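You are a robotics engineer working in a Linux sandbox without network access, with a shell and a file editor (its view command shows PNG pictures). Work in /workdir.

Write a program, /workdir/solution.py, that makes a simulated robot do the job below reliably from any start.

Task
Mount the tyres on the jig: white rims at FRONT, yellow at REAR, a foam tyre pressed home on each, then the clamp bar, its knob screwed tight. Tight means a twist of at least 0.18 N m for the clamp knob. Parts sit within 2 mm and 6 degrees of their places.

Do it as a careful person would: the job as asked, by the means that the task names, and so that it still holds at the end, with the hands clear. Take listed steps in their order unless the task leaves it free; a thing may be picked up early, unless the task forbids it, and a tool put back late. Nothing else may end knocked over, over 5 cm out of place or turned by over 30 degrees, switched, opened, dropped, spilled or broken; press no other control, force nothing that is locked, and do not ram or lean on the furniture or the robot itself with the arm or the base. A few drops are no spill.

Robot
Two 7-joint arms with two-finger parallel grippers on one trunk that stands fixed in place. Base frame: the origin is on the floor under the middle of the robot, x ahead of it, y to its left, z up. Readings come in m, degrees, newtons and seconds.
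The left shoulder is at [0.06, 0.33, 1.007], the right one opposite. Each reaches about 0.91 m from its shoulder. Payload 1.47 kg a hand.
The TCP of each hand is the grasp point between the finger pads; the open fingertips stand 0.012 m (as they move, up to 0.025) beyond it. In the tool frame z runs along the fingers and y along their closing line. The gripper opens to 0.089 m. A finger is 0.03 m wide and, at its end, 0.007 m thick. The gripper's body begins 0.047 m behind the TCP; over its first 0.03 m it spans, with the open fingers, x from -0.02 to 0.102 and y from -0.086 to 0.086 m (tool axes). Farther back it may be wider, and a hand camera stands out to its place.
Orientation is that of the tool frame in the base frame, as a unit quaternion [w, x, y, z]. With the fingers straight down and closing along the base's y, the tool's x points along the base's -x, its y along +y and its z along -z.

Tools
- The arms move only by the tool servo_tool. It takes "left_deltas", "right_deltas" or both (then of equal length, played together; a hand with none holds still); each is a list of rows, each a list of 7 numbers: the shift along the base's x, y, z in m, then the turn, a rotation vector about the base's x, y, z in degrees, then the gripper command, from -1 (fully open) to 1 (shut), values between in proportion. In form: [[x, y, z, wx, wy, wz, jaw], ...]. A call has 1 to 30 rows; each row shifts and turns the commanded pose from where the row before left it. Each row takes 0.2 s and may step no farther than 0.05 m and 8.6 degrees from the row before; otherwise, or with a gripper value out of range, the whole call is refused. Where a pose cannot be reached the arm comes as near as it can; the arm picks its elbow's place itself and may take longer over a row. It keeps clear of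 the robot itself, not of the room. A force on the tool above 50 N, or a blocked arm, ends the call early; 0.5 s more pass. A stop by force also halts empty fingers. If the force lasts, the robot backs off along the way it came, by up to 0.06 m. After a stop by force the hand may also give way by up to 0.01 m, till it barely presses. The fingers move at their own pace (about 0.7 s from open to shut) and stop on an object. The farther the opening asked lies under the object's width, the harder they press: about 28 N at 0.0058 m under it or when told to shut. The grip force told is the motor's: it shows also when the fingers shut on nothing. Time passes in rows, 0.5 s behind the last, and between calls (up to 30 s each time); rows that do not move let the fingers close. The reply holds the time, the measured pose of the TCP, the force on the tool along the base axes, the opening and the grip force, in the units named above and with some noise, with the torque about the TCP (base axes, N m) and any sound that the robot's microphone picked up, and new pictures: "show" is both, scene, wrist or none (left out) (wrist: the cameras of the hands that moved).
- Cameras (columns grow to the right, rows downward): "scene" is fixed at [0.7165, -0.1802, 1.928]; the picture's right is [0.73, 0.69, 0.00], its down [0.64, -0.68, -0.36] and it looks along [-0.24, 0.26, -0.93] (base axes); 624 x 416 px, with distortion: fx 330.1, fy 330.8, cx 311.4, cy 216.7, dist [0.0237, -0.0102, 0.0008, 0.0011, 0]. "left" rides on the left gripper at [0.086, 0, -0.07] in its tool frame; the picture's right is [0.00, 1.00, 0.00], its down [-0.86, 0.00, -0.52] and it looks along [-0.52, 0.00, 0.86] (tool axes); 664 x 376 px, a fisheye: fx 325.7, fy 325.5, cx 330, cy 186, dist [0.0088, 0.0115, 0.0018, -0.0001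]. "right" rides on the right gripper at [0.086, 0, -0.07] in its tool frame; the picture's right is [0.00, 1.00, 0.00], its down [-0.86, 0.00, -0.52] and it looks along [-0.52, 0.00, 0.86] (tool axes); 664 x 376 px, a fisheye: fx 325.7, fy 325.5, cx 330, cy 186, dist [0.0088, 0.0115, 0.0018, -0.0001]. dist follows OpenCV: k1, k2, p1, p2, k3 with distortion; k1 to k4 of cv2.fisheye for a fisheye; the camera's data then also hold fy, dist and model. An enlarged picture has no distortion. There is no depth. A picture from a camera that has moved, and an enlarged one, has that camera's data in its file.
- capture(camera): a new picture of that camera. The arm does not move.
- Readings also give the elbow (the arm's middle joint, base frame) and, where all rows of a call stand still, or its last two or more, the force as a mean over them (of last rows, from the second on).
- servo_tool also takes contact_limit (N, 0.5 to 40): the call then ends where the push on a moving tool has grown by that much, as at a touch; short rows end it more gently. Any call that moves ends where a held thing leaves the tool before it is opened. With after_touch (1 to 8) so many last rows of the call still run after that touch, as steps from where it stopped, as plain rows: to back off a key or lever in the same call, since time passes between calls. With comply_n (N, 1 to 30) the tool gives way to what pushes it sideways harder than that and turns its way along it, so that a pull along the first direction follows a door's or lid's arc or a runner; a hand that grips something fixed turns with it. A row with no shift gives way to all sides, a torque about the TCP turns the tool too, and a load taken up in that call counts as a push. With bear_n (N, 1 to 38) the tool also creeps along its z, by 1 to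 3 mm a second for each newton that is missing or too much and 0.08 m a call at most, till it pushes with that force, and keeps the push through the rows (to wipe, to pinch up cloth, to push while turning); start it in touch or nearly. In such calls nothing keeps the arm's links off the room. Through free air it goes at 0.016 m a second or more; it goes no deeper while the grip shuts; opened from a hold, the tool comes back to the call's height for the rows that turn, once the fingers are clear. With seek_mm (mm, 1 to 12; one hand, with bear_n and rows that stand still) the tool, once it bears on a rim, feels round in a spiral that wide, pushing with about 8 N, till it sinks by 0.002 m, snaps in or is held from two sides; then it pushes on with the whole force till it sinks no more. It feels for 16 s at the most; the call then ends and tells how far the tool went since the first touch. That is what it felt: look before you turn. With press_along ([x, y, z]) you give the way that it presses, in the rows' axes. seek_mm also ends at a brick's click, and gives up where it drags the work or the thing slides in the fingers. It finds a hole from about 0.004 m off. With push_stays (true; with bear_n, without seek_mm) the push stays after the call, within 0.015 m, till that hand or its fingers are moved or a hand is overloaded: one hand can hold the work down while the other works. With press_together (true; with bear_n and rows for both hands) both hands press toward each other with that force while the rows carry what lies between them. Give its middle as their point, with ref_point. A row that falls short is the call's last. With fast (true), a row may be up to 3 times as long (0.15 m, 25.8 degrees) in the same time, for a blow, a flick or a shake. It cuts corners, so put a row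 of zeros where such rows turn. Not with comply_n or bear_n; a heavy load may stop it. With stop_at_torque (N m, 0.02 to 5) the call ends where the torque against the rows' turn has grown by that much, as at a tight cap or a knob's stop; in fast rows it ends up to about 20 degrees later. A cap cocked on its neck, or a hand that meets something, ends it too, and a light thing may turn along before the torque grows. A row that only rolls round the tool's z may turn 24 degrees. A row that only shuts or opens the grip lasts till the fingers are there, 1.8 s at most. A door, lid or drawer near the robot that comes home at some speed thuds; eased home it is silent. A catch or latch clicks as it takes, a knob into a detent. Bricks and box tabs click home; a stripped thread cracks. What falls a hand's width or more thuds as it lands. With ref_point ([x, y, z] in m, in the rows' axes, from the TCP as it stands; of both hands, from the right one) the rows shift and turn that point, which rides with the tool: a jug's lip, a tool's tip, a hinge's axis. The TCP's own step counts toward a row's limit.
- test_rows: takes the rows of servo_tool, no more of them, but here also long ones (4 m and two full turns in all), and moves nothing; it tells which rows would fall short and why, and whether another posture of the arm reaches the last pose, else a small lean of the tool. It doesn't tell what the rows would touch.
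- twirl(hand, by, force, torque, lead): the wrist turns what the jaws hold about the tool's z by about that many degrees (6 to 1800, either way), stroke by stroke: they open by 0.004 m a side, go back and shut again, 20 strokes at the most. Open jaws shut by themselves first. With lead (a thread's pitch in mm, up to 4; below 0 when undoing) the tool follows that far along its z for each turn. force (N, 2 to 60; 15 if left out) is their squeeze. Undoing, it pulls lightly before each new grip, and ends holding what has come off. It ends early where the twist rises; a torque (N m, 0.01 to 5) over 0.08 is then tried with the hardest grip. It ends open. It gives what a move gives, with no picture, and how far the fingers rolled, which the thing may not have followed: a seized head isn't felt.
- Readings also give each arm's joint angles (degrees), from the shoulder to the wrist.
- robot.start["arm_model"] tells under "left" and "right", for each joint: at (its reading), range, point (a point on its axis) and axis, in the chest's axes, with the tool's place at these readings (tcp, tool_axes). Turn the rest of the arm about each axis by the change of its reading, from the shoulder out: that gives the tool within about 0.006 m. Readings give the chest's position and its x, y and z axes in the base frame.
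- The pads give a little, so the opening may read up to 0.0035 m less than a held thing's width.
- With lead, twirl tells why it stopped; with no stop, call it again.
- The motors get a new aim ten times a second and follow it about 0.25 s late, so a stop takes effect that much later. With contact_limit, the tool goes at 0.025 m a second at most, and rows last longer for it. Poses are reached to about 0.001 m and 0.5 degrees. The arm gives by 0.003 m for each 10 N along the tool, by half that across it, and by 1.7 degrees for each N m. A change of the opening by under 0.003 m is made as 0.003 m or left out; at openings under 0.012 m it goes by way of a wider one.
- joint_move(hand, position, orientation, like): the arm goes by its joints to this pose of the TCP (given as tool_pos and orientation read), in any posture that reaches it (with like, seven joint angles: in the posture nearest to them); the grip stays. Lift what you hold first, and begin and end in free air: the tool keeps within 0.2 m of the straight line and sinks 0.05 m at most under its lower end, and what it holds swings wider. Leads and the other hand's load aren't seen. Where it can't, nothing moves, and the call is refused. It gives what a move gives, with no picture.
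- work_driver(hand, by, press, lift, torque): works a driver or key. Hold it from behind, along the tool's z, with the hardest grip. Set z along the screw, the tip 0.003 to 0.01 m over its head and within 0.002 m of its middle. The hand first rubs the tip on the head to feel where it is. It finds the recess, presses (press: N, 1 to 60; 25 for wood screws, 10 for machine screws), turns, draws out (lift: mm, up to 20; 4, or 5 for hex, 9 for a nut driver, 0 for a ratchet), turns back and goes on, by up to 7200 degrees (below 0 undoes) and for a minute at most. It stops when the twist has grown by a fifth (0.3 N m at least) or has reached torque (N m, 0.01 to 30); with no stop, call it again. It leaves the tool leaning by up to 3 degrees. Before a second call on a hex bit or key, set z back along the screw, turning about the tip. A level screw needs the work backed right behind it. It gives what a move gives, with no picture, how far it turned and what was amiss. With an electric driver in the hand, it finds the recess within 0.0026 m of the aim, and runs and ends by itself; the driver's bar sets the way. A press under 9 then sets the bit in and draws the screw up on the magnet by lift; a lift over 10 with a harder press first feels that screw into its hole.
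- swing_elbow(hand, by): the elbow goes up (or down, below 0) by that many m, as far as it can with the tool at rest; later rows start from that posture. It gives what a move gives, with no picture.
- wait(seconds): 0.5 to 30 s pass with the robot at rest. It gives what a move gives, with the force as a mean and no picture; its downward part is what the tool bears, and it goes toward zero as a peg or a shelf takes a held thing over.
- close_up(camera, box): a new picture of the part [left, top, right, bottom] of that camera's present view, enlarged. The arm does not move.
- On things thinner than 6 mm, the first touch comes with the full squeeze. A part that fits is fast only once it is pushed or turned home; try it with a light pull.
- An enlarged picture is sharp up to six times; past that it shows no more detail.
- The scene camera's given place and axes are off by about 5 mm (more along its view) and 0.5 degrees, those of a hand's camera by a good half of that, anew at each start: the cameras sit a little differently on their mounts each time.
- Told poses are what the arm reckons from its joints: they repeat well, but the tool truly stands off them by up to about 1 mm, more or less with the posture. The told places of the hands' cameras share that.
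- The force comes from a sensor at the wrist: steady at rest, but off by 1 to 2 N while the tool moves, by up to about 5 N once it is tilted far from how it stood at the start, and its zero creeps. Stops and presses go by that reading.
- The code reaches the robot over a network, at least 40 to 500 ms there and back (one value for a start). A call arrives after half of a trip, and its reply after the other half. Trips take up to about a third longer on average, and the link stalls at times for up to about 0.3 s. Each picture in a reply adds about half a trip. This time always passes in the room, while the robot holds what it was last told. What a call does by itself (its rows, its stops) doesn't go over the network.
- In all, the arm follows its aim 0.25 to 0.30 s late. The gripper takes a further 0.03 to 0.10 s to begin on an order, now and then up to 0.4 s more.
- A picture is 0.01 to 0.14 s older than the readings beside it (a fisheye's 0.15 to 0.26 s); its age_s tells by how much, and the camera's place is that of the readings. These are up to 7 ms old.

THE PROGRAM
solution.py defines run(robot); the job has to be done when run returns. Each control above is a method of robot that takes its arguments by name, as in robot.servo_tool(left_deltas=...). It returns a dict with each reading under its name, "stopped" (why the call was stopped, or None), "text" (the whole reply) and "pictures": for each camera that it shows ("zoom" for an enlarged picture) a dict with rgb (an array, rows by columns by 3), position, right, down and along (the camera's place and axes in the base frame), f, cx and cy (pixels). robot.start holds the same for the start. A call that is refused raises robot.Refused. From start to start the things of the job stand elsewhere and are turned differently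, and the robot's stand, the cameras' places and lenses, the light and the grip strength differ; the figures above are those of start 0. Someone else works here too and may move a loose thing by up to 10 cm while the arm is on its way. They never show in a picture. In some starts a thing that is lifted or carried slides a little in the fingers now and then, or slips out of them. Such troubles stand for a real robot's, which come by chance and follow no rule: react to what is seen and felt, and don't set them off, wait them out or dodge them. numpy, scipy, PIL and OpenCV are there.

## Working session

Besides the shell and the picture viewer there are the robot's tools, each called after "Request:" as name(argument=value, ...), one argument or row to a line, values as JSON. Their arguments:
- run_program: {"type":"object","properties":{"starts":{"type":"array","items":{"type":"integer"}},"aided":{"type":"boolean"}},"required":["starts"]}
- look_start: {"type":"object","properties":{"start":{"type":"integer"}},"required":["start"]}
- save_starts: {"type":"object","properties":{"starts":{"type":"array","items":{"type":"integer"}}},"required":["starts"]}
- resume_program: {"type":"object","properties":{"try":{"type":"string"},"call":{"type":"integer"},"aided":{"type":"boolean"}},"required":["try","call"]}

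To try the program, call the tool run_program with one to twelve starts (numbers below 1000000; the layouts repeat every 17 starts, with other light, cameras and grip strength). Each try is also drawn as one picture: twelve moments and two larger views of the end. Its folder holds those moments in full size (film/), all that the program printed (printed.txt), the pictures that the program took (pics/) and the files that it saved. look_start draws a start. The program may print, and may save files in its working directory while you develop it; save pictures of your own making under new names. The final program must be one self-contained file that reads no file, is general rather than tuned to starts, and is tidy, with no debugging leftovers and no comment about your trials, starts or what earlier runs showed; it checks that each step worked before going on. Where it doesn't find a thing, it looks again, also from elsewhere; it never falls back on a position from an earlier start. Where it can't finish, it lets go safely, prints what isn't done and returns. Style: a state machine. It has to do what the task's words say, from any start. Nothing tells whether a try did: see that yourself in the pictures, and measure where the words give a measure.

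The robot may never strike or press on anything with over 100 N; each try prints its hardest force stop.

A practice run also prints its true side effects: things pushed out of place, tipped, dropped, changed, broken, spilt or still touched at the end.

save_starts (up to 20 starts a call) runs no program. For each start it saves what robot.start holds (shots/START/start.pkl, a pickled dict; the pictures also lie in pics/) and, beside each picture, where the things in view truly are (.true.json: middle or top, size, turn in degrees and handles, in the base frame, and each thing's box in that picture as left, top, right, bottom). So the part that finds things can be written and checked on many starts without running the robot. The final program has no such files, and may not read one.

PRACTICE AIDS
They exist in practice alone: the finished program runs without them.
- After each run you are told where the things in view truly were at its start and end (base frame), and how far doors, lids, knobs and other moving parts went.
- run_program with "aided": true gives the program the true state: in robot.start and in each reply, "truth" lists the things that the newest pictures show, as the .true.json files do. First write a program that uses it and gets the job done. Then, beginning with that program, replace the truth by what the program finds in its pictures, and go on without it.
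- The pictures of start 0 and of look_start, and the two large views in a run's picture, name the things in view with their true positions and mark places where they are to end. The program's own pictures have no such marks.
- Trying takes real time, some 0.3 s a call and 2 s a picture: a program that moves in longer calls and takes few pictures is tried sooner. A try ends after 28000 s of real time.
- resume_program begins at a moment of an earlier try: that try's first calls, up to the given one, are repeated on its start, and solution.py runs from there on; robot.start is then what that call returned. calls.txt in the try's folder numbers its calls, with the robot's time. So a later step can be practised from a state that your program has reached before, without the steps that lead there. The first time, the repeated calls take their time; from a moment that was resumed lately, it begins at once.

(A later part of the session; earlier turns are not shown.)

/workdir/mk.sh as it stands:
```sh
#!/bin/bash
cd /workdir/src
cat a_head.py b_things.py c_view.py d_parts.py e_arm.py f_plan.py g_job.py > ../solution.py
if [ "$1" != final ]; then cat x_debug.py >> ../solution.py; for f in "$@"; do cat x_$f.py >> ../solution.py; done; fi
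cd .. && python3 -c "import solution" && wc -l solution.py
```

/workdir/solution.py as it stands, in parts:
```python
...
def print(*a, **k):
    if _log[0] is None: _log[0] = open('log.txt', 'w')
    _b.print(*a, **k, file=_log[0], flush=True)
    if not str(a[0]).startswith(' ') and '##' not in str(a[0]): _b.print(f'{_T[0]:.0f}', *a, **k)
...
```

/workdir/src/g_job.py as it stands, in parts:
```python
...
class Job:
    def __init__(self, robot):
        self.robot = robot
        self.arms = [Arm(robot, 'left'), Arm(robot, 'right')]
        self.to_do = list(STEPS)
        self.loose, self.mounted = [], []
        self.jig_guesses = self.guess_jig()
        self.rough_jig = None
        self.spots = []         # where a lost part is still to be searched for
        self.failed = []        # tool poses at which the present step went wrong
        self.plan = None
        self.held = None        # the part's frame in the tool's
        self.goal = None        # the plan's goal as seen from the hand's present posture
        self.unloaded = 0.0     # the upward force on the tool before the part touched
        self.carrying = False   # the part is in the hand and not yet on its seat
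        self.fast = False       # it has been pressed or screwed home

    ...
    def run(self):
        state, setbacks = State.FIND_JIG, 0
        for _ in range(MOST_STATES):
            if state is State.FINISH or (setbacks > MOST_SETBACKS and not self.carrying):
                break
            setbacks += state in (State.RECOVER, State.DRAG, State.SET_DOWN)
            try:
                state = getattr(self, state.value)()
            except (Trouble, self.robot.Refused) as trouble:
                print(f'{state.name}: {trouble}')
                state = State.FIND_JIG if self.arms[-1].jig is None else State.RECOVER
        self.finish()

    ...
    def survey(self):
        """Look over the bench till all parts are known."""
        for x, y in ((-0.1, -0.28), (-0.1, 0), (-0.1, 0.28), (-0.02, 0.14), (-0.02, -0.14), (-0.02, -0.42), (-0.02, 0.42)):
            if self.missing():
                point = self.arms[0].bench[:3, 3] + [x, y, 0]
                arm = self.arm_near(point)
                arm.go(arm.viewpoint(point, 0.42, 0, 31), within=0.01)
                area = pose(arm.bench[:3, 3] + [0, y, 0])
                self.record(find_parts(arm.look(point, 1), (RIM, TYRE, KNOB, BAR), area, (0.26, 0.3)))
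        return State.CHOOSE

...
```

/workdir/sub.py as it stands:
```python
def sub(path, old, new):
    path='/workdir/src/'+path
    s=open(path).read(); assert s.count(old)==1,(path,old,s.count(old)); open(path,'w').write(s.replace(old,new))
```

```bash
cd /workdir; for s in 102 105 106; do echo == $s; awk '/## SCREW/{f=1} /## CHECK clamp knob/{f=0} f' runs/028_start$s/log.txt | cut -c1-150 | sed 's/ q\[.*\]//' | awk '/TWIST/{printf "  T=%s\n",$2;next}{printf "%s", $0; if ($0 ~ /##|GAP/) printf "\n"; else printf ""}' | cut -c1-260 | tail -26; done
```

```text
== 102
  GAP clamp knob 5.3 off [0.4 0.4] in tool [-0.4 -0.4  0. ] left snaps 0
  T=-0.030
     420.3 l [684.3  78.9 904.5] h-145.3 l0.7 F[0.7 2.3 4.5] Tz0.01 op29.1 g28.3    T=0.009
     422.1 l [684.3  78.9 904.5] h-145.5 l0.7 F[0.4 0.5 0.3] Tz-0.02 op38.4 g0.0       428.7 l [684.3  81.1 901.9] h93.0 l0.5 F[0.2 0.6 0.3] Tz-0.02 op38.4 g0.0       430.3 l [683.1  80.7 901.8] h125.0 l0.5 F[-0.1  0.5  0.3] Tz-0.02 op38.4 g0.0       431.3 l [
     432.7 l [683.8  81.5 904.6] h124.9 l0.4 F[0.5 0.8 0. ] Tz-0.03 op29.1 g27.9       439.3 l [684.3  77.7 904. ] h-113.6 l0.3 F[-2.4 -0.4  0. ] Tz0.01 op29.1 g28.0       440.8 l [683.3  78.5 903.8] h-145.3 l0.0 F[-3.1  0.6  0.7] Tz0.01 op29.1 g28.0    T=0.00
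     442.2 l [683.7  78.6 904.3] h-145.3 l0.5 F[0.5 0.8 0.1] Tz-0.02 op38.4 g0.1       448.8 l [684.8  81.4 904.2] h93.5 l0.6 F[0.2 0.6 0.3] Tz-0.02 op38.4 g0.0       450.4 l [684.5  82.1 904.2] h125.2 l0.7 F[ 0.5  0.5 -0.1] Tz-0.01 op38.4 g0.1       451.4 l [
     453.0 l [684.3  80.7 904.1] h124.6 l0.3 F[1.4 1.6 0.2] Tz-0.03 op29.1 g27.9       459.6 l [684.6  78.5 903.4] h-113.1 l0.2 F[0.3 1.2 0.3] Tz0.01 op29.1 g27.8       461.8 l [684.1  78.8 903.4] h-145.0 l0.2 F[0.1 1.7 0.2] Tz-0.05 op29.1 g28.0    T=-0.051
     464.0 l [683.7  78.8 904.3] h-145.0 l0.2 F[0.2 0.9 0.4] Tz-0.02 op38.4 g0.0       470.6 l [684.4  81.8 904. ] h93.5 l0.6 F[0.6 0.8 0.3] Tz-0.02 op38.4 g0.1       472.2 l [683.7  81.2 903.9] h125.1 l0.6 F[0.4 0.9 0.4] Tz-0.01 op38.4 g0.0    T=-0.012
     473.6 l [684.   81.3 904. ] h125.2 l0.6 F[0.4 0.8 0.3] Tz0.01 op29.1 g28.2       480.2 l [684.4  78.1 903.3] h-113.5 l0.2 F[-0.6  0.6  4.5] Tz0.00 op29.1 g27.9       481.6 l [683.7  78.7 902.9] h-145.4 l0.4 F[-0.5  1.4  5.1] Tz0.01 op29.1 g28.1    T=0.008
     483.5 l [683.7  78.7 903. ] h-145.4 l0.4 F[0.2 0.7 0. ] Tz-0.02 op38.4 g0.1       490.1 l [684.4  81.9 900.1] h93.2 l0.6 F[0.7 0.9 0.2] Tz-0.03 op38.4 g0.1       491.7 l [683.7  81.4 900.5] h124.9 l0.6 F[0.  0.9 0.2] Tz-0.02 op38.4 g0.1    T=-0.021
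     493.1 l [683.7  81.4 900.7] h125.4 l0.6 F[0.  0.7 0.7] Tz0.01 op29.4 g27.7       499.7 l [684.1  78.2 899.9] h-113.8 l0.1 F[ 2.8 -3.1 -0.4] Tz-0.01 op29.4 g28.2       501.1 l [683.4  78.8 900. ] h-145.8 l0.1 F[-1.3 -0.7  0.3] Tz-0.01 op29.4 g27.7    T=-0.
     502.5 l [684.1  79.4 900.5] h-145.3 l0.0 F[0.4 1.  0.1] Tz-0.02 op38.4 g0.1       509.1 l [684.5  81.  900.3] h92.9 l0.8 F[0.5 1.  0.5] Tz-0.02 op38.4 g0.2       510.7 l [683.9  81.6 900.1] h124.8 l0.6 F[0.3 0.6 0.1] Tz-0.02 op38.4 g0.0    T=-0.021
     512.1 l [683.7  81.3 900.3] h124.8 l0.6 F[0.5 0.7 0.2] Tz0.00 op29.4 g28.1       518.7 l [684.4  78.  899.6] h-113.3 l0.3 F[ 0.7 -0.3  0.1] Tz-0.05 op29.4 g28.2       520.1 l [683.7  78.6 899.4] h-145.3 l0.2 F[-0.4 -1.2  0.1] Tz-0.01 op29.4 g27.7    T=-0.
     521.5 l [683.5  78.7 900.6] h-145.3 l0.2 F[0.4 1.1 0.4] Tz-0.02 op38.4 g0.1       528.2 l [684.8  81.5 901. ] h93.4 l0.8 F[0.2 1.3 0.3] Tz-0.02 op38.4 g0.1       529.8 l [684.3  81.9 900.8] h125.2 l0.7 F[0.6 1.4 0.3] Tz-0.02 op38.4 g0.1    T=-0.022
     531.2 l [683.9  81.4 900.8] h125.1 l0.7 F[-1.1  0.5  0.2] Tz-0.01 op29.4 g27.6       537.8 l [684.1  78.2 900.1] h-113.7 l0.1 F[ 0.  -0.9  0.6] Tz-0.03 op29.4 g27.5       539.3 l [683.5  78.5 900.1] h-145.4 l0.2 F[-1.7 -0.8  0.7] Tz0.01 op29.4 g28.4    T=
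     540.7 l [684.2  79.5 900. ] h-145.4 l0.2 F[0.3 1.1 0.4] Tz-0.01 op38.4 g0.0       547.4 l [684.4  81.4 899.8] h93.6 l0.6 F[ 0.5  1.  -0.5] Tz-0.01 op38.4 g0.0       549.0 l [684.3  81.3 900.6] h125.1 l0.6 F[-0.1  1.3  0.4] Tz-0.02 op38.4 g0.0    T=-0.021
     550.4 l [684.2  81.1 900.7] h125.1 l0.7 F[-0.9  0.6  0.7] Tz0.00 op29.4 g27.5       557.1 l [684.5  78.2 900. ] h-113.5 l0.2 F[0.4 0.3 0.2] Tz0.01 op29.4 g27.7       558.6 l [683.8  78.8 900. ] h-145.1 l0.2 F[1.  0.7 0.4] Tz0.02 op29.4 g27.8    T=0.021
     560.0 l [683.4  79.6 900.7] h-145.1 l0.2 F[-0.1  1.2  0.2] Tz-0.01 op38.4 g0.1       566.7 l [685.   81.5 900.6] h93.0 l0.3 F[0.2 1.2 0.4] Tz-0.02 op38.4 g0.0       568.3 l [684.4  81.4 900.5] h125.0 l0.5 F[0.4 0.9 0.1] Tz-0.02 op38.4 g0.1    T=-0.021
     569.7 l [684.1  80.9 900.6] h125.0 l0.5 F[-0.6  0.4  0.4] Tz0.01 op29.4 g27.7       576.7 l [684.7  78.2 899.7] h-100.0 l0.5 F[-1.8  0.7  0.7] Tz-0.13 op29.4 g27.6 stopped in row 29 (left hand): th  T=-0.134
     577.8 l [684.3  78.5 899.6] h-114.2 l0.2 F[ 0.1 -0.7  0.6] Tz0.31 op29.4 g28.3    T=0.311
     578.8 l [684.8  79.5 899.8] h-129.1 l0.6 F[0.3 0.5 0.5] Tz0.40 op29.4 g28.0    T=0.400
     579.8 l [683.6  78.7 899.7] h-144.6 l0.2 F[ 1.8 -0.1  1.9] Tz0.18 op29.4 g27.6    T=0.183
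     581.2 l [683.5  79.1 899.4] h-144.7 l0.2 F[0.1 0.8 0.2] Tz-0.02 op37.8 g0.1       587.8 l [685.1  81.6 899.6] h93.1 l0.8 F[0.2 1.  0.7] Tz0.00 op37.8 g0.0       589.4 l [684.4  80.9 899.6] h124.9 l0.8 F[0.6 1.5 0.3] Tz-0.02 op37.8 g0.0    T=-0.021
     590.8 l [684.   81.2 899.5] h124.9 l0.7 F[-1.5  1.8  1.9] Tz-0.08 op29.4 g28.3       591.8 l [684.2  82.2 899.3] h110.2 l0.1 F[-1.5  2.4  0.5] Tz0.21 op30.1 g28.1    T=0.211
592 ## RELEASE clamp knob on the stud
     593.2 l [684.3  81.8 899.4] h109.7 l0.2 F[0.3 1.4 0.3] Tz-0.01 op38.4 g0.1       594.4 l [684.2  81.4 935.5] h109.7 l0.1 F[0.4 1.2 0. ] Tz-0.01 op38.4 g0.0  
== 105
     615.0 l [584.6  82.3 902. ] h90.4 l0.7 F[-0.8 -2.9  2.4] Tz0.26 op29.2 g23.4    T=0.262
     616.2 l [585.7  84.5 901.9] h75.6 l0.9 F[ 0.2 -1.4  3. ] Tz0.22 op30.0 g23.3    T=0.218
     617.5 l [587.6  85.6 901.4] h60.7 l0.8 F[1.6 0.6 4.1] Tz0.17 op29.6 g22.4    T=0.165
     618.7 l [587.6  82.9 901.3] h45.5 l0.9 F[ 5.1 -0.4  2.5] Tz0.21 op30.0 g22.4    T=0.200
     620.0 l [585.2  80.3 901.1] h30.9 l0.7 F[ 4.  -2.2  2.4] Tz0.32 op29.6 g23.1    T=0.323
     621.2 l [585.3  80.3 900.8] h15.3 l0.9 F[ 2.  -3.9  2.8] Tz0.10 op29.6 g22.9    T=0.100
     622.7 l [586.2  80.  900.7] h0.2 l0.7 F[ 1.5 -5.7  1.9] Tz0.20 op30.0 g23.1    T=0.194
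     624.0 l [585.7  79.9 900.4] h-14.7 l1.0 F[ 0.5 -8.   0.9] Tz0.34 op29.6 g22.9    T=0.334
     625.2 l [584.9  80.1 900.2] h-29.9 l0.6 F[-2.1 -6.7  0.5] Tz0.14 op29.6 g22.3    T=0.138
     626.5 l [585.3  79.9 900.4] h-44.9 l0.7 F[-5.2 -7.2  0.3] Tz0.23 op30.0 g22.9    T=0.220
     627.7 l [585.4  79.6 900.5] h-60.0 l0.8 F[-6.5 -7.1  0.2] Tz0.30 op29.6 g23.4    T=0.286
     629.0 l [584.9  80.8 900.6] h-74.9 l0.7 F[-6.6 -5.2  0.1] Tz0.17 op30.0 g22.4    T=0.167
     630.2 l [585.2  80.6 900.8] h-89.7 l0.9 F[-9.9 -2.2  0.6] Tz0.25 op30.0 g22.9    T=0.243
     631.5 l [585.5  81.4 900.9] h-104.4 l0.7 F[-6.9 -1.7 -1.3] Tz0.28 op29.2 g22.7    T=0.280
     632.7 l [586.3  81.6 901.1] h-119.8 l0.8 F[-5.4  0.7 -1. ] Tz0.17 op30.0 g22.6    T=0.173
     633.9 l [585.7  80.4 901.1] h-134.4 l0.7 F[-2.2  1.5 -1.5] Tz0.28 op30.0 g22.4    T=0.279
     636.0 l [585.6  80.4 901.1] h-134.5 l0.6 F[-0.1  0.6 -0.1] Tz0.01 op37.6 g0.1       642.9 l [585.1  81.1 903.8] h103.6 l0.5 F[0.1 0.4 0.6] Tz0.01 op37.6 g0.2       644.4 l [584.1  81.2 903.6] h119.5 l0.3 F[-0.6  0.5  0.2] Tz0.01 op37.6 g0.0       645.6 l 
     647.2 l [583.2  82.3 901. ] h119.9 l0.8 F[-3.4  0.1  1.3] Tz0.08 op29.2 g22.8       648.4 l [584.  82. 901.] h105.1 l0.7 F[-3.  -1.5  0.6] Tz0.17 op30.0 g22.7    T=0.174
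     649.6 l [584.6  84.8 900.8] h90.2 l0.6 F[-2.  -1.1  0.3] Tz0.24 op30.0 g22.4    T=0.247
     651.2 l [585.7  83.9 901.1] h75.2 l1.3 F[-0.4  2.2  0.6] Tz0.24 op29.6 g22.6    T=0.243
     652.4 l [585.6  81.2 901.6] h59.8 l0.8 F[-0.3 -0.6  0.3] Tz0.16 op30.0 g23.2    T=0.160
     653.6 l [588.3  83.8 901.7] h45.4 l0.8 F[ 4.2 -2.8 -0.2] Tz0.31 op30.0 g22.6    T=0.290
     654.9 l [587.1  81.5 902.1] h30.4 l0.9 F[ 6.7 -3.6  0. ] Tz0.23 op29.6 g22.4    T=0.220
     656.2 l [585.   80.3 901.9] h14.9 l0.9 F[ 3.1 -5.7  0.2] Tz0.17 op30.0 g22.5    T=0.172
656 ## RELEASE clamp knob on the stud
     658.2 l [585.1  80.3 901.9] h14.8 l0.9 F[-0.1  0.3  0.2] Tz0.01 op38.0 g0.0       659.4 l [583.1  83.7 933.9] h14.8 l0.4 F[-0.2  0.5  0.3] Tz0.01 op38.0 g0.2  
== 106
     532.7 l [634.7 130.8 903.7] h-149.8 l0.7 F[-0.1 -0.1  1. ] Tz0.01 op37.6 g0.0       539.6 l [634.8 132.3 905.9] h83.4 l0.7 F[ 0.2 -0.4  0.7] Tz0.01 op37.6 g0.0       541.9 l [634.7 132.3 905.5] h130.5 l0.7 F[ 0.4 -0.4  1. ] Tz0.01 op37.6 g0.1    T=0.010
     543.9 l [634.5 132.1 905.7] h130.3 l0.7 F[-0.8 -1.1  1.4] Tz0.01 op29.6 g27.8       550.8 l [634.7 130.3 904.8] h-103.4 l0.4 F[ 2.9 -2.   3.5] Tz0.03 op29.6 g28.1       552.9 l [634.2 130.8 904.6] h-150.2 l0.9 F[ 1.8 -3.   5.2] Tz0.04 op29.6 g27.9    T=0.
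     555.1 l [634.2 130.7 904.7] h-150.3 l0.8 F[ 0.2 -0.6  0.5] Tz0.01 op37.6 g0.0       562.0 l [634.8 133.3 901.8] h83.7 l0.7 F[ 0.1 -0.2  0.8] Tz0.01 op37.6 g0.1       564.4 l [634.7 132.8 901.7] h130.6 l0.6 F[ 0.3 -0.2  0.4] Tz0.01 op37.6 g0.1       565.7 
     567.4 l [634.5 132.3 903.9] h129.9 l0.6 F[0.8 0.3 0.6] Tz-0.02 op29.6 g27.5       574.4 l [634.7 129.9 903.2] h-109.5 l0.7 F[0.4 0.  0.4] Tz0.00 op29.6 g27.7       576.3 l [634.1 130.6 903.1] h-149.5 l0.8 F[-1.9 -1.9  0.8] Tz0.02 op29.6 g27.9    T=0.020
     578.0 l [634.5 130.5 903.4] h-149.5 l0.7 F[ 0.  -0.2  0.6] Tz0.00 op38.4 g0.0       585.0 l [635.2 132.6 903.8] h90.3 l1.0 F[-0.1 -0.5  0.6] Tz0.00 op38.4 g0.0       587.1 l [634.5 131.9 903.4] h130.2 l1.0 F[-0.1 -0.6  0.7] Tz0.00 op38.4 g0.0    T=0.000
     588.8 l [634.6 132.1 903.7] h130.2 l0.9 F[ 0.7 -0.5  0.8] Tz0.00 op30.0 g28.0       595.9 l [634.8 130.1 902.8] h-103.3 l0.5 F[ 1.1 -1.6  3.9] Tz0.04 op30.0 g27.2       598.0 l [634.  130.6 902.8] h-150.1 l0.7 F[ 1.  -2.1  5.8] Tz0.02 op30.0 g27.8    T=0.
     600.2 l [634.  130.6 902.8] h-150.3 l0.7 F[ 0.4 -0.7  0.7] Tz0.00 op38.4 g0.0       607.1 l [635.8 133.4 900.3] h84.0 l0.9 F[ 0.2 -0.3  0.8] Tz0.00 op38.4 g0.0       609.5 l [634.8 133.5 899.3] h130.5 l0.9 F[ 0.  -0.5  0.3] Tz0.00 op38.4 g0.1       610.8 
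     612.5 l [634.8 131.7 902.9] h130.3 l0.4 F[-0.7 -0.6  1. ] Tz-0.03 op29.6 g27.6       619.5 l [634.8 130.4 902. ] h-103.2 l0.6 F[-1.6  0.2  5.5] Tz0.03 op29.6 g27.9       621.6 l [634.4 130.8 901.8] h-150.0 l0.7 F[-1.5  0.2  6.1] Tz0.02 op29.6 g28.3    T=0
     623.7 l [634.4 130.8 901.8] h-150.2 l0.6 F[ 0.5 -0.3  0.8] Tz0.01 op38.4 g0.1       630.7 l [635.2 132.8 899.5] h84.0 l0.9 F[ 0.  -0.5  0.7] Tz0.00 op38.7 g0.0       633.0 l [634.1 132.4 899.2] h130.9 l0.8 F[ 0.1 -0.3  0.8] Tz0.00 op38.7 g0.0       634.4 
     636.1 l [635.1 131.6 900.8] h129.8 l0.9 F[-1.  -1.   0.9] Tz-0.01 op30.0 g27.2       643.1 l [634.8 130.7 900.4] h-109.7 l0.8 F[-0.1 -0.8  0.5] Tz0.01 op30.0 g28.0       645.0 l [634.7 131.  900.3] h-149.5 l0.8 F[-0.2 -0.7  0.9] Tz0.04 op30.0 g28.1    T=0
     646.8 l [634.7 131.  900.3] h-149.5 l0.8 F[ 0.2 -0.5  0.5] Tz0.01 op38.0 g0.0       653.7 l [634.8 132.  900.5] h89.8 l1.0 F[ 0.1 -0.8  0.8] Tz0.01 op38.0 g0.1       655.8 l [634.8 133.  900.5] h130.1 l1.1 F[ 0.2 -0.6  0.8] Tz0.01 op38.0 g0.0    T=0.010
     657.6 l [634.4 132.5 900.8] h129.8 l1.1 F[-2.4 -1.8  1.2] Tz0.01 op29.6 g27.7       662.9 l [636.  130.7 900.2] h-21.4 l0.8 F[ 0.9 -0.5  0.6] Tz-0.14 op29.6 g27.8 stopped in row 20 (left hand): the tor  T=-0.140
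     664.3 l [635.8 130.6 900.2] h-35.6 l0.8 F[-0.3 -0.9  0.6] Tz0.35 op29.6 g28.2    T=0.349
     665.6 l [635.2 130.9 900.2] h-50.9 l0.6 F[ 0.4 -0.5  0.8] Tz0.30 op30.0 g28.2    T=0.300
     667.0 l [635.  130.8 900.5] h-65.8 l0.9 F[-0.7  0.2  0.4] Tz0.22 op29.6 g27.5    T=0.220
     668.3 l [635.1 130.  900.8] h-80.9 l0.8 F[-0.8 -1.   0.8] Tz0.19 op30.0 g27.9    T=0.189
     669.6 l [635.  130.2 900.8] h-95.7 l0.6 F[-0.6 -0.6  0.9] Tz0.31 op30.0 g28.0    T=0.309
     671.0 l [635.  131.1 900.6] h-110.8 l0.5 F[-0.3 -1.4  3.2] Tz0.22 op29.6 g27.8    T=0.220
     672.3 l [635.2 131.4 900.3] h-125.9 l1.3 F[ 2.5 -0.1  2.9] Tz0.20 op30.0 g27.6    T=0.200
     673.7 l [634.3 130.6 900.4] h-140.7 l0.6 F[ 4.2 -1.8  1. ] Tz0.31 op30.0 g28.0    T=0.315
     676.3 l [634.3 130.6 900.4] h-140.8 l0.6 F[-0.2 -0.5  0.8] Tz0.00 op38.0 g0.1       683.3 l [634.1 132.5 900.2] h98.2 l0.5 F[ 0.  -0.1  0.8] Tz0.00 op38.0 g0.0       685.2 l [633.6 132.3 899.8] h129.7 l0.6 F[ 0.3 -0.4  0.6] Tz0.00 op38.0 g0.1       686.5 
     688.3 l [634.9 131.8 900. ] h130.1 l0.9 F[-0.5 -0.4  0.9] Tz-0.07 op30.0 g28.0       689.6 l [634.5 132.5 900.2] h115.5 l0.4 F[ 1.  -0.5  0.8] Tz0.18 op29.6 g28.0    T=0.179
     691.1 l [635.1 131.2 900.4] h100.9 l0.8 F[ 0.3 -1.2  0.3] Tz0.26 op30.0 g27.4    T=0.260
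     692.4 l [635.6 133.  900.8] h86.1 l1.0 F[-1.1 -1.6  0.6] Tz0.34 op29.6 g28.2    T=0.341
692 ## RELEASE clamp knob on the stud
     694.2 l [636.  133.4 901.2] h85.4 l1.0 F[ 0.2 -0.5  0.5] Tz-0.01 op37.6 g0.0       695.5 l [635.8 132.5 935.5] h85.4 l0.9 F[ 0.  -0.5  0.6] Tz0.00 op37.6 g0.1  
```

```bash
cd /workdir; grep -n "GAP" runs/028_start109/log.txt | head -8; awk '/## SEAT/{n++} n>=1 && n<=4' runs/028_start109/log.txt | grep -B12 -A22 "GAP.* [45]\.[0-9] off" | cut -c1-190 | sed 's/ q\[.*\]//' | head -70
```

```text
52:  GAP white rim 0.5 off [ 0.7 -0.2] in tool [ 0.2 -0.7 -0. ] left snaps 0
83:  GAP white rim 0.6 off [ 0.  -0.6] in tool [ 0.6 -0.2  0. ] left snaps 0
113:  GAP yellow rim 0.3 off [ 0.7 -0.2] in tool [-0.2  0.7 -0. ] left snaps 0
145:  GAP yellow rim 5.5 off [ 0.5 -0.3] in tool [ 0.6 -0.2  0.1] left snaps 0
153:  GAP yellow rim 5.8 off [ 0.7 -0.1] in tool [ 0.6 -0.4  0.1] left snaps 0
161:  GAP yellow rim 0.3 off [ 0.6 -0.2] in tool [ 0.6 -0.2  0.1] left snaps 0
194:  GAP foam tyre 1.0 off [0.5 1. ] in tool [-1.  -0.5  0. ] right snaps 0
230:  GAP foam tyre 0.9 off [0.8 0.6] in tool [-0.5 -0.9  0. ] right snaps 0
     169.8 l [612.4 289.7 886.3] h-24.5 l10.2 F[-0.3 -0.3 -0.3] Tz0.00 op49.9 g21.4  
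     174.9 l [ 585.2 -141.   911.7] h-44.5 l10.2 F[-0.3 -0.3 -0.3] Tz0.01 op49.9 g21.5  
  SIGHT yellow rim 0.92 at [ 588. -142.  882.] ang [ -0.   -0.1 -29.8] d [ 0.5  1.2 -0.3] [ 0.1  0.2 -0. ]
  GOAL n0 [0. 0. 0.] 0.00
  HELD left yellow rim [ 0.2 -1.2 -0.2] [-0.1 -0.2  0.3]
175 ## SEAT yellow rim on the REAR outer peg
     176.5 l [ 584.2 -142.7  888.1] h-44.5 l10.1 F[-0.1 -0.3 -0.4] Tz0.01 op49.9 g21.7  
  SIGHT yellow rim 0.92 at [ 587.2 -143.8  858.7] ang [  0.   -0.  -29.8] d [ 0.3 -0.2  0.3] [ 0.  -0.  -0.1]
  GOAL n0 [0. 0. 0.] 0.00
  HELD left yellow rim [ 0.6 -1.3 -0.4] [-0.1 -0.2  0.3]
     177.9 l [ 584.2 -142.8  888.4] h-44.5 l10.1 F[-0.1 -0.3 -0.4] Tz0.01 op49.9 g21.7  
     181.0 l [ 584.8 -143.   867.8] h-44.5 l10.1 F[-0.2 -0.1 -0.3] Tz0.00 op49.9 g22.3 stopped in row 12 (left hand): the force on the tool changed by as much 
  GAP yellow rim 5.5 off [ 0.5 -0.3] in tool [ 0.6 -0.2  0.1] left snaps 0
     182.2 l [ 583.4 -143.2  888.4] h-44.0 l10.1 F[-0.1 -0.2 -0.4] Tz0.00 op49.9 g22.0  
  SIGHT yellow rim 0.92 at [ 586.4 -144.3  859. ] ang [ -0.1  -0.1 -29.3] d [-0.1 -0.1  0. ] [-0.2 -0.1 -0. ]
  GOAL n0 [0. 0. 0.] 0.00
  HELD left yellow rim [ 0.6 -1.2 -0.4] [-0.2  0.1  0.3]
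     183.6 l [ 584.3 -142.1  888.1] h-44.5 l10.1 F[-0.3 -0.1 -0.5] Tz0.00 op49.9 g22.3  
     184.6 l [ 584.8 -143.   888.2] h-44.0 l9.4 F[-0.4  0.  -0.6] Tz0.01 op49.9 g22.3  
     187.5 l [ 585.1 -142.8  868.1] h-44.5 l10.0 F[-1.1  0.9  0. ] Tz0.01 op49.9 g21.9 stopped in row 11 (left hand): the force on the tool changed by as much 
  GAP yellow rim 5.8 off [ 0.7 -0.1] in tool [ 0.6 -0.4  0.1] left snaps 0
     188.7 l [ 584.  -143.3  889. ] h-44.5 l10.1 F[-0.2  0.1 -0.5] Tz-0.01 op49.9 g21.5  
  SIGHT yellow rim 0.92 at [ 587.  -144.6  859.3] ang [ -0.1  -0.1 -29.8] d [ 0.  -0.1 -0.3] [-0.  0.  0.]
  GOAL n0 [0. 0. 0.] 0.00
  HELD left yellow rim [ 0.6 -1.1 -0.1] [-0.2  0.1  0.3]
     190.1 l [ 586.1 -142.4  888.2] h-44.0 l10.1 F[-0.3 -0.1 -0.4] Tz0.00 op49.9 g22.1  
     191.2 l [ 585.  -142.4  888.3] h-44.6 l9.8 F[ 0.  -0.1 -0.7] Tz0.00 op49.9 g21.9  
     194.6 l [ 584.9 -142.8  862.8] h-44.2 l10.1 F[-0.7 -0.1  0.3] Tz0.00 op49.9 g21.7 stopped in row 13 (left hand): the force on the tool changed by as much 
  GAP yellow rim 0.3 off [ 0.6 -0.2] in tool [ 0.6 -0.2  0.1] left snaps 0
195 ## RELEASE yellow rim on the REAR outer peg
     196.0 l [ 584.9 -142.8  862.8] h-44.2 l10.1 F[-0.4 -0.2 -0.4] Tz0.01 op57.7 g0.1  
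     197.2 l [ 584.7 -143.6  922.6] h-44.2 l10.1 F[-0.4 -0.3 -0.4] Tz0.00 op57.7 g0.1  
197 ## CHECK yellow rim on the REAR outer peg
  SIGHT yellow rim 0.96 at [ 587.9 -143.5  833.6] ang [  0.1   0.1 -29.4] d [ 0.6  0.3 -1.3] [0.1 0.1 0.2]
  GOAL n6 [-0.1  0.6  0.3] -0.01
197 ## CHOOSE foam tyre on the FRONT outer rim
  PLAN right cost 1.2 part [ 468.2 -256.8  819.1] lean 0 h -90>-90
197 ## APPROACH foam tyre on the FRONT outer rim
     199.8 l [ 584.9 -142.6 1000.5] h-44.2 l10.2 F[-0.2 -0.1 -0.3] Tz0.00 op57.7 g0.0  
     204.0 l [ 319.7  469.5 1099.9] h-29.7 l0.3 F[-0.5 -0.3 -0.4] Tz-0.01 op57.7 g0.0  
     205.2 l [ 319.9  470.3 1099.9] h-29.8 l0.4 F[-0.3  0.5 -0.5] Tz0.00 op57.7 g0.0  
     209.7 r [ 468.6 -256.9  915.8] h-90.2 l0.0 F[ 0.1 -0.4  0. ] Tz0.00 op69.9 g0.1  
  SIGHT foam tyre 0.70 at [ 467.5 -256.9  817.7] ang [0.1 0.1 0. ] d [-0.7 -0.1 -1.4] [ 0.2  0.2 -0. ]
```

View /workdir/runs/028_start110/film.png

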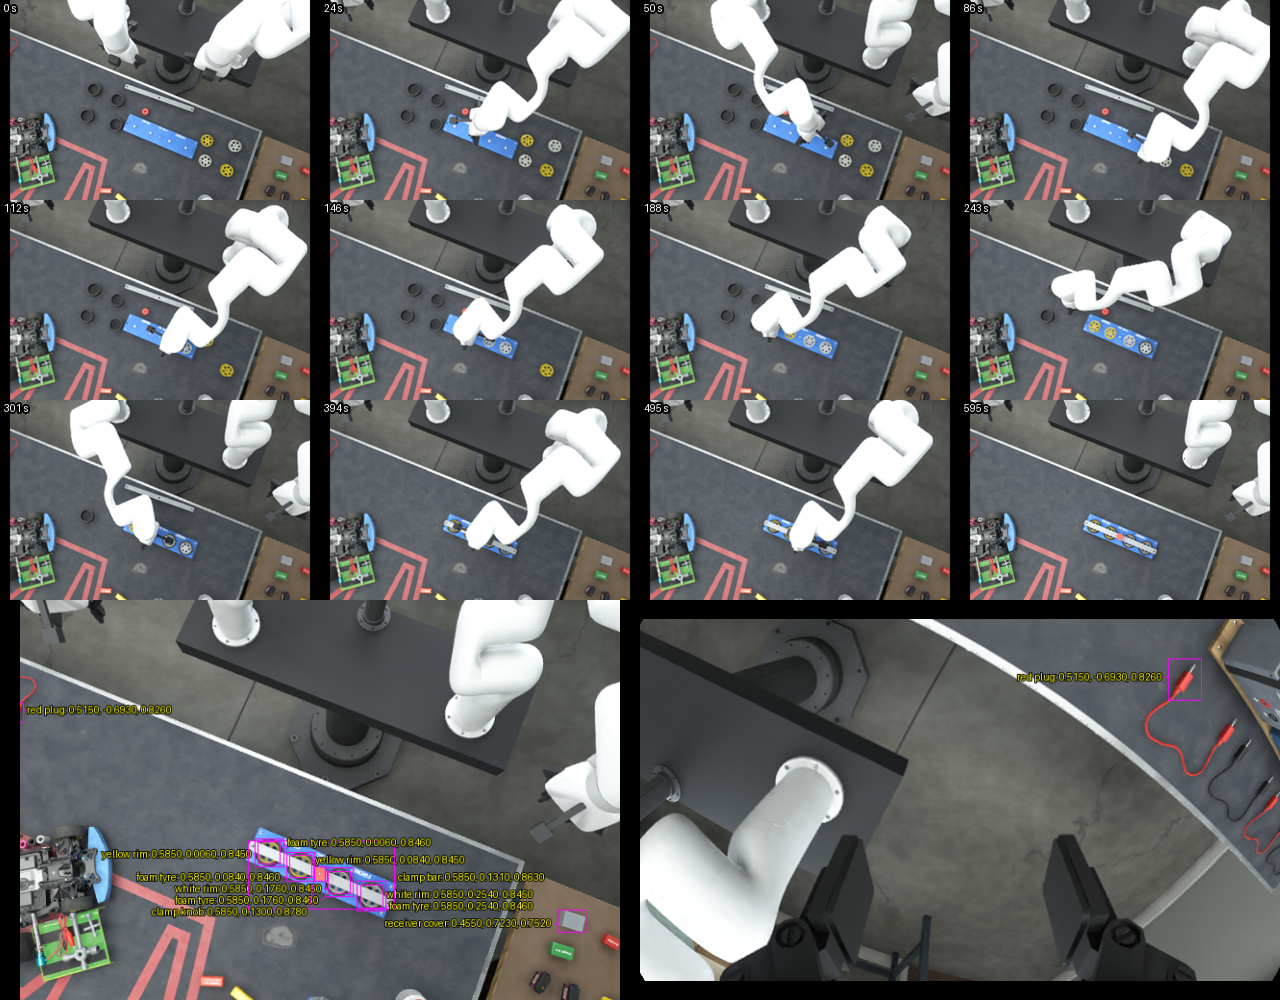

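```bash
cd /workdir; cp -r src src_v2; ./mk.sh final; awk 'length>120{print FILENAME": "FNR": "length}' solution.py; python3 - <<'E'
import ast,re
src=open('solution.py').read(); t=ast.parse(src)
names=set()
for n in ast.walk(t):
    if isinstance(n,(ast.FunctionDef,ast.ClassDef)): names.add(n.name)
    if isinstance(n,ast.Name) and isinstance(n.ctx,ast.Store): names.add(n.id)
    if isinstance(n,ast.Attribute) and isinstance(n.ctx,ast.Store): names.add(n.attr)
    if isinstance(n,ast.alias): names.add(n.asname or n.name)
print([n for n in names if len(re.findall(r'\b'+n+r'\b',src))<2])
# unused locals
for f in ast.walk(t):
    if isinstance(f,ast.FunctionDef):
        st={n.id for n in ast.walk(f) if isinstance(n,ast.Name) and isinstance(n.ctx,ast.Store)}|{a.arg for a in f.args.args}
        ld={n.id for n in ast.walk(f) if isinstance(n,ast.Name) and isinstance(n.ctx,ast.Load)}
        u=st-ld-{'_','self'}
        if u: print(f.name,u)
E
```

```text
1452 solution.py
solution.py: 1205: 123
['__str__']
```

```bash
cd /workdir; cat sub.py; python3 - <<'E'
from sub import sub
sub('g_job.py', """        for x, y in ((-0.1, -0.28), (-0.1, 0), (-0.1, 0.28), (-0.02, 0.14), (-0.02, -0.14), (-0.02, -0.42), (-0.02, 0.42)):
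""", """        for x, y in ((-0.1, -0.28), (-0.1, 0), (-0.1, 0.28), (-0.02, 0.14), (-0.02, -0.14),
                     (-0.02, -0.42), (-0.02, 0.42)):
""")
sub('g_job.py', """        self.robot = robot
        self.arms = [""", """        self.robot = robot
        self.troubles = (Trouble, robot.Refused, ValueError)    # the last comes from a fit that breaks down
        self.arms = [""")
sub('g_job.py', """            except (Trouble, self.robot.Refused) as trouble:
                print(f'{state.name}""", """            except self.troubles as trouble:
                print(f'{state.name}""")
sub('g_job.py', """            except (Trouble, self.robot.Refused) as trouble:
                print(f'FINISH""", """            except self.troubles as trouble:
                print(f'FINISH""")
import re
for f in 'a_head b_things c_view d_parts e_arm f_plan g_job'.split():
    p=f'src/{f}.py'; s=open(p).read().strip('\n')+'\n'
    if f!='a_head': s='\n\n'+s
    open(p,'w').write(s)
E
./mk.sh final; awk 'length>120{print FILENAME": "FNR": "length}' solution.py; grep -n -B3 "^# ------" solution.py | cut -c1-90 | head -50; ./mk.sh
```

```text
def sub(path, old, new):
    path='/workdir/src/'+path
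    s=open(path).read(); assert s.count(old)==1,(path,old,s.count(old)); open(path,'w').write(s.replace(old,new))
1456 solution.py
25-    """A step did not work."""
26-
27-
28:# ---------------------------------------------------------------- geometry
--
97-    return np.degrees(np.arctan2(tool[2, 0], -tool[2, 2]))
98-
99-
100:# ---------------------------------------------------------------- the things
--
230-        return np.linalg.norm((self.middle - other.middle)[:2]) < 0.35 * (self.shape.w
231-
232-
233:# ---------------------------------------------------------------- pictures
--
329-    return best
330-
331-
332:# ---------------------------------------------------------------- finding the jig
--
385-    return frame(x), x[4:], np.median(np.abs(misses(x)))
386-
387-
388:# ---------------------------------------------------------------- finding the parts
--
631-    return None
632-
633-
634:# ---------------------------------------------------------------- the arms
--
799-            self.unfold()
800-
801-
802:# ---------------------------------------------------------------- planning
--
1003-        return min((shift for shift in grid([0.031, 0.031, 0], [0.015, 0.015, 1]) if 
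1004-
1005-
1006:# ---------------------------------------------------------------- the job
1524 solution.py
```

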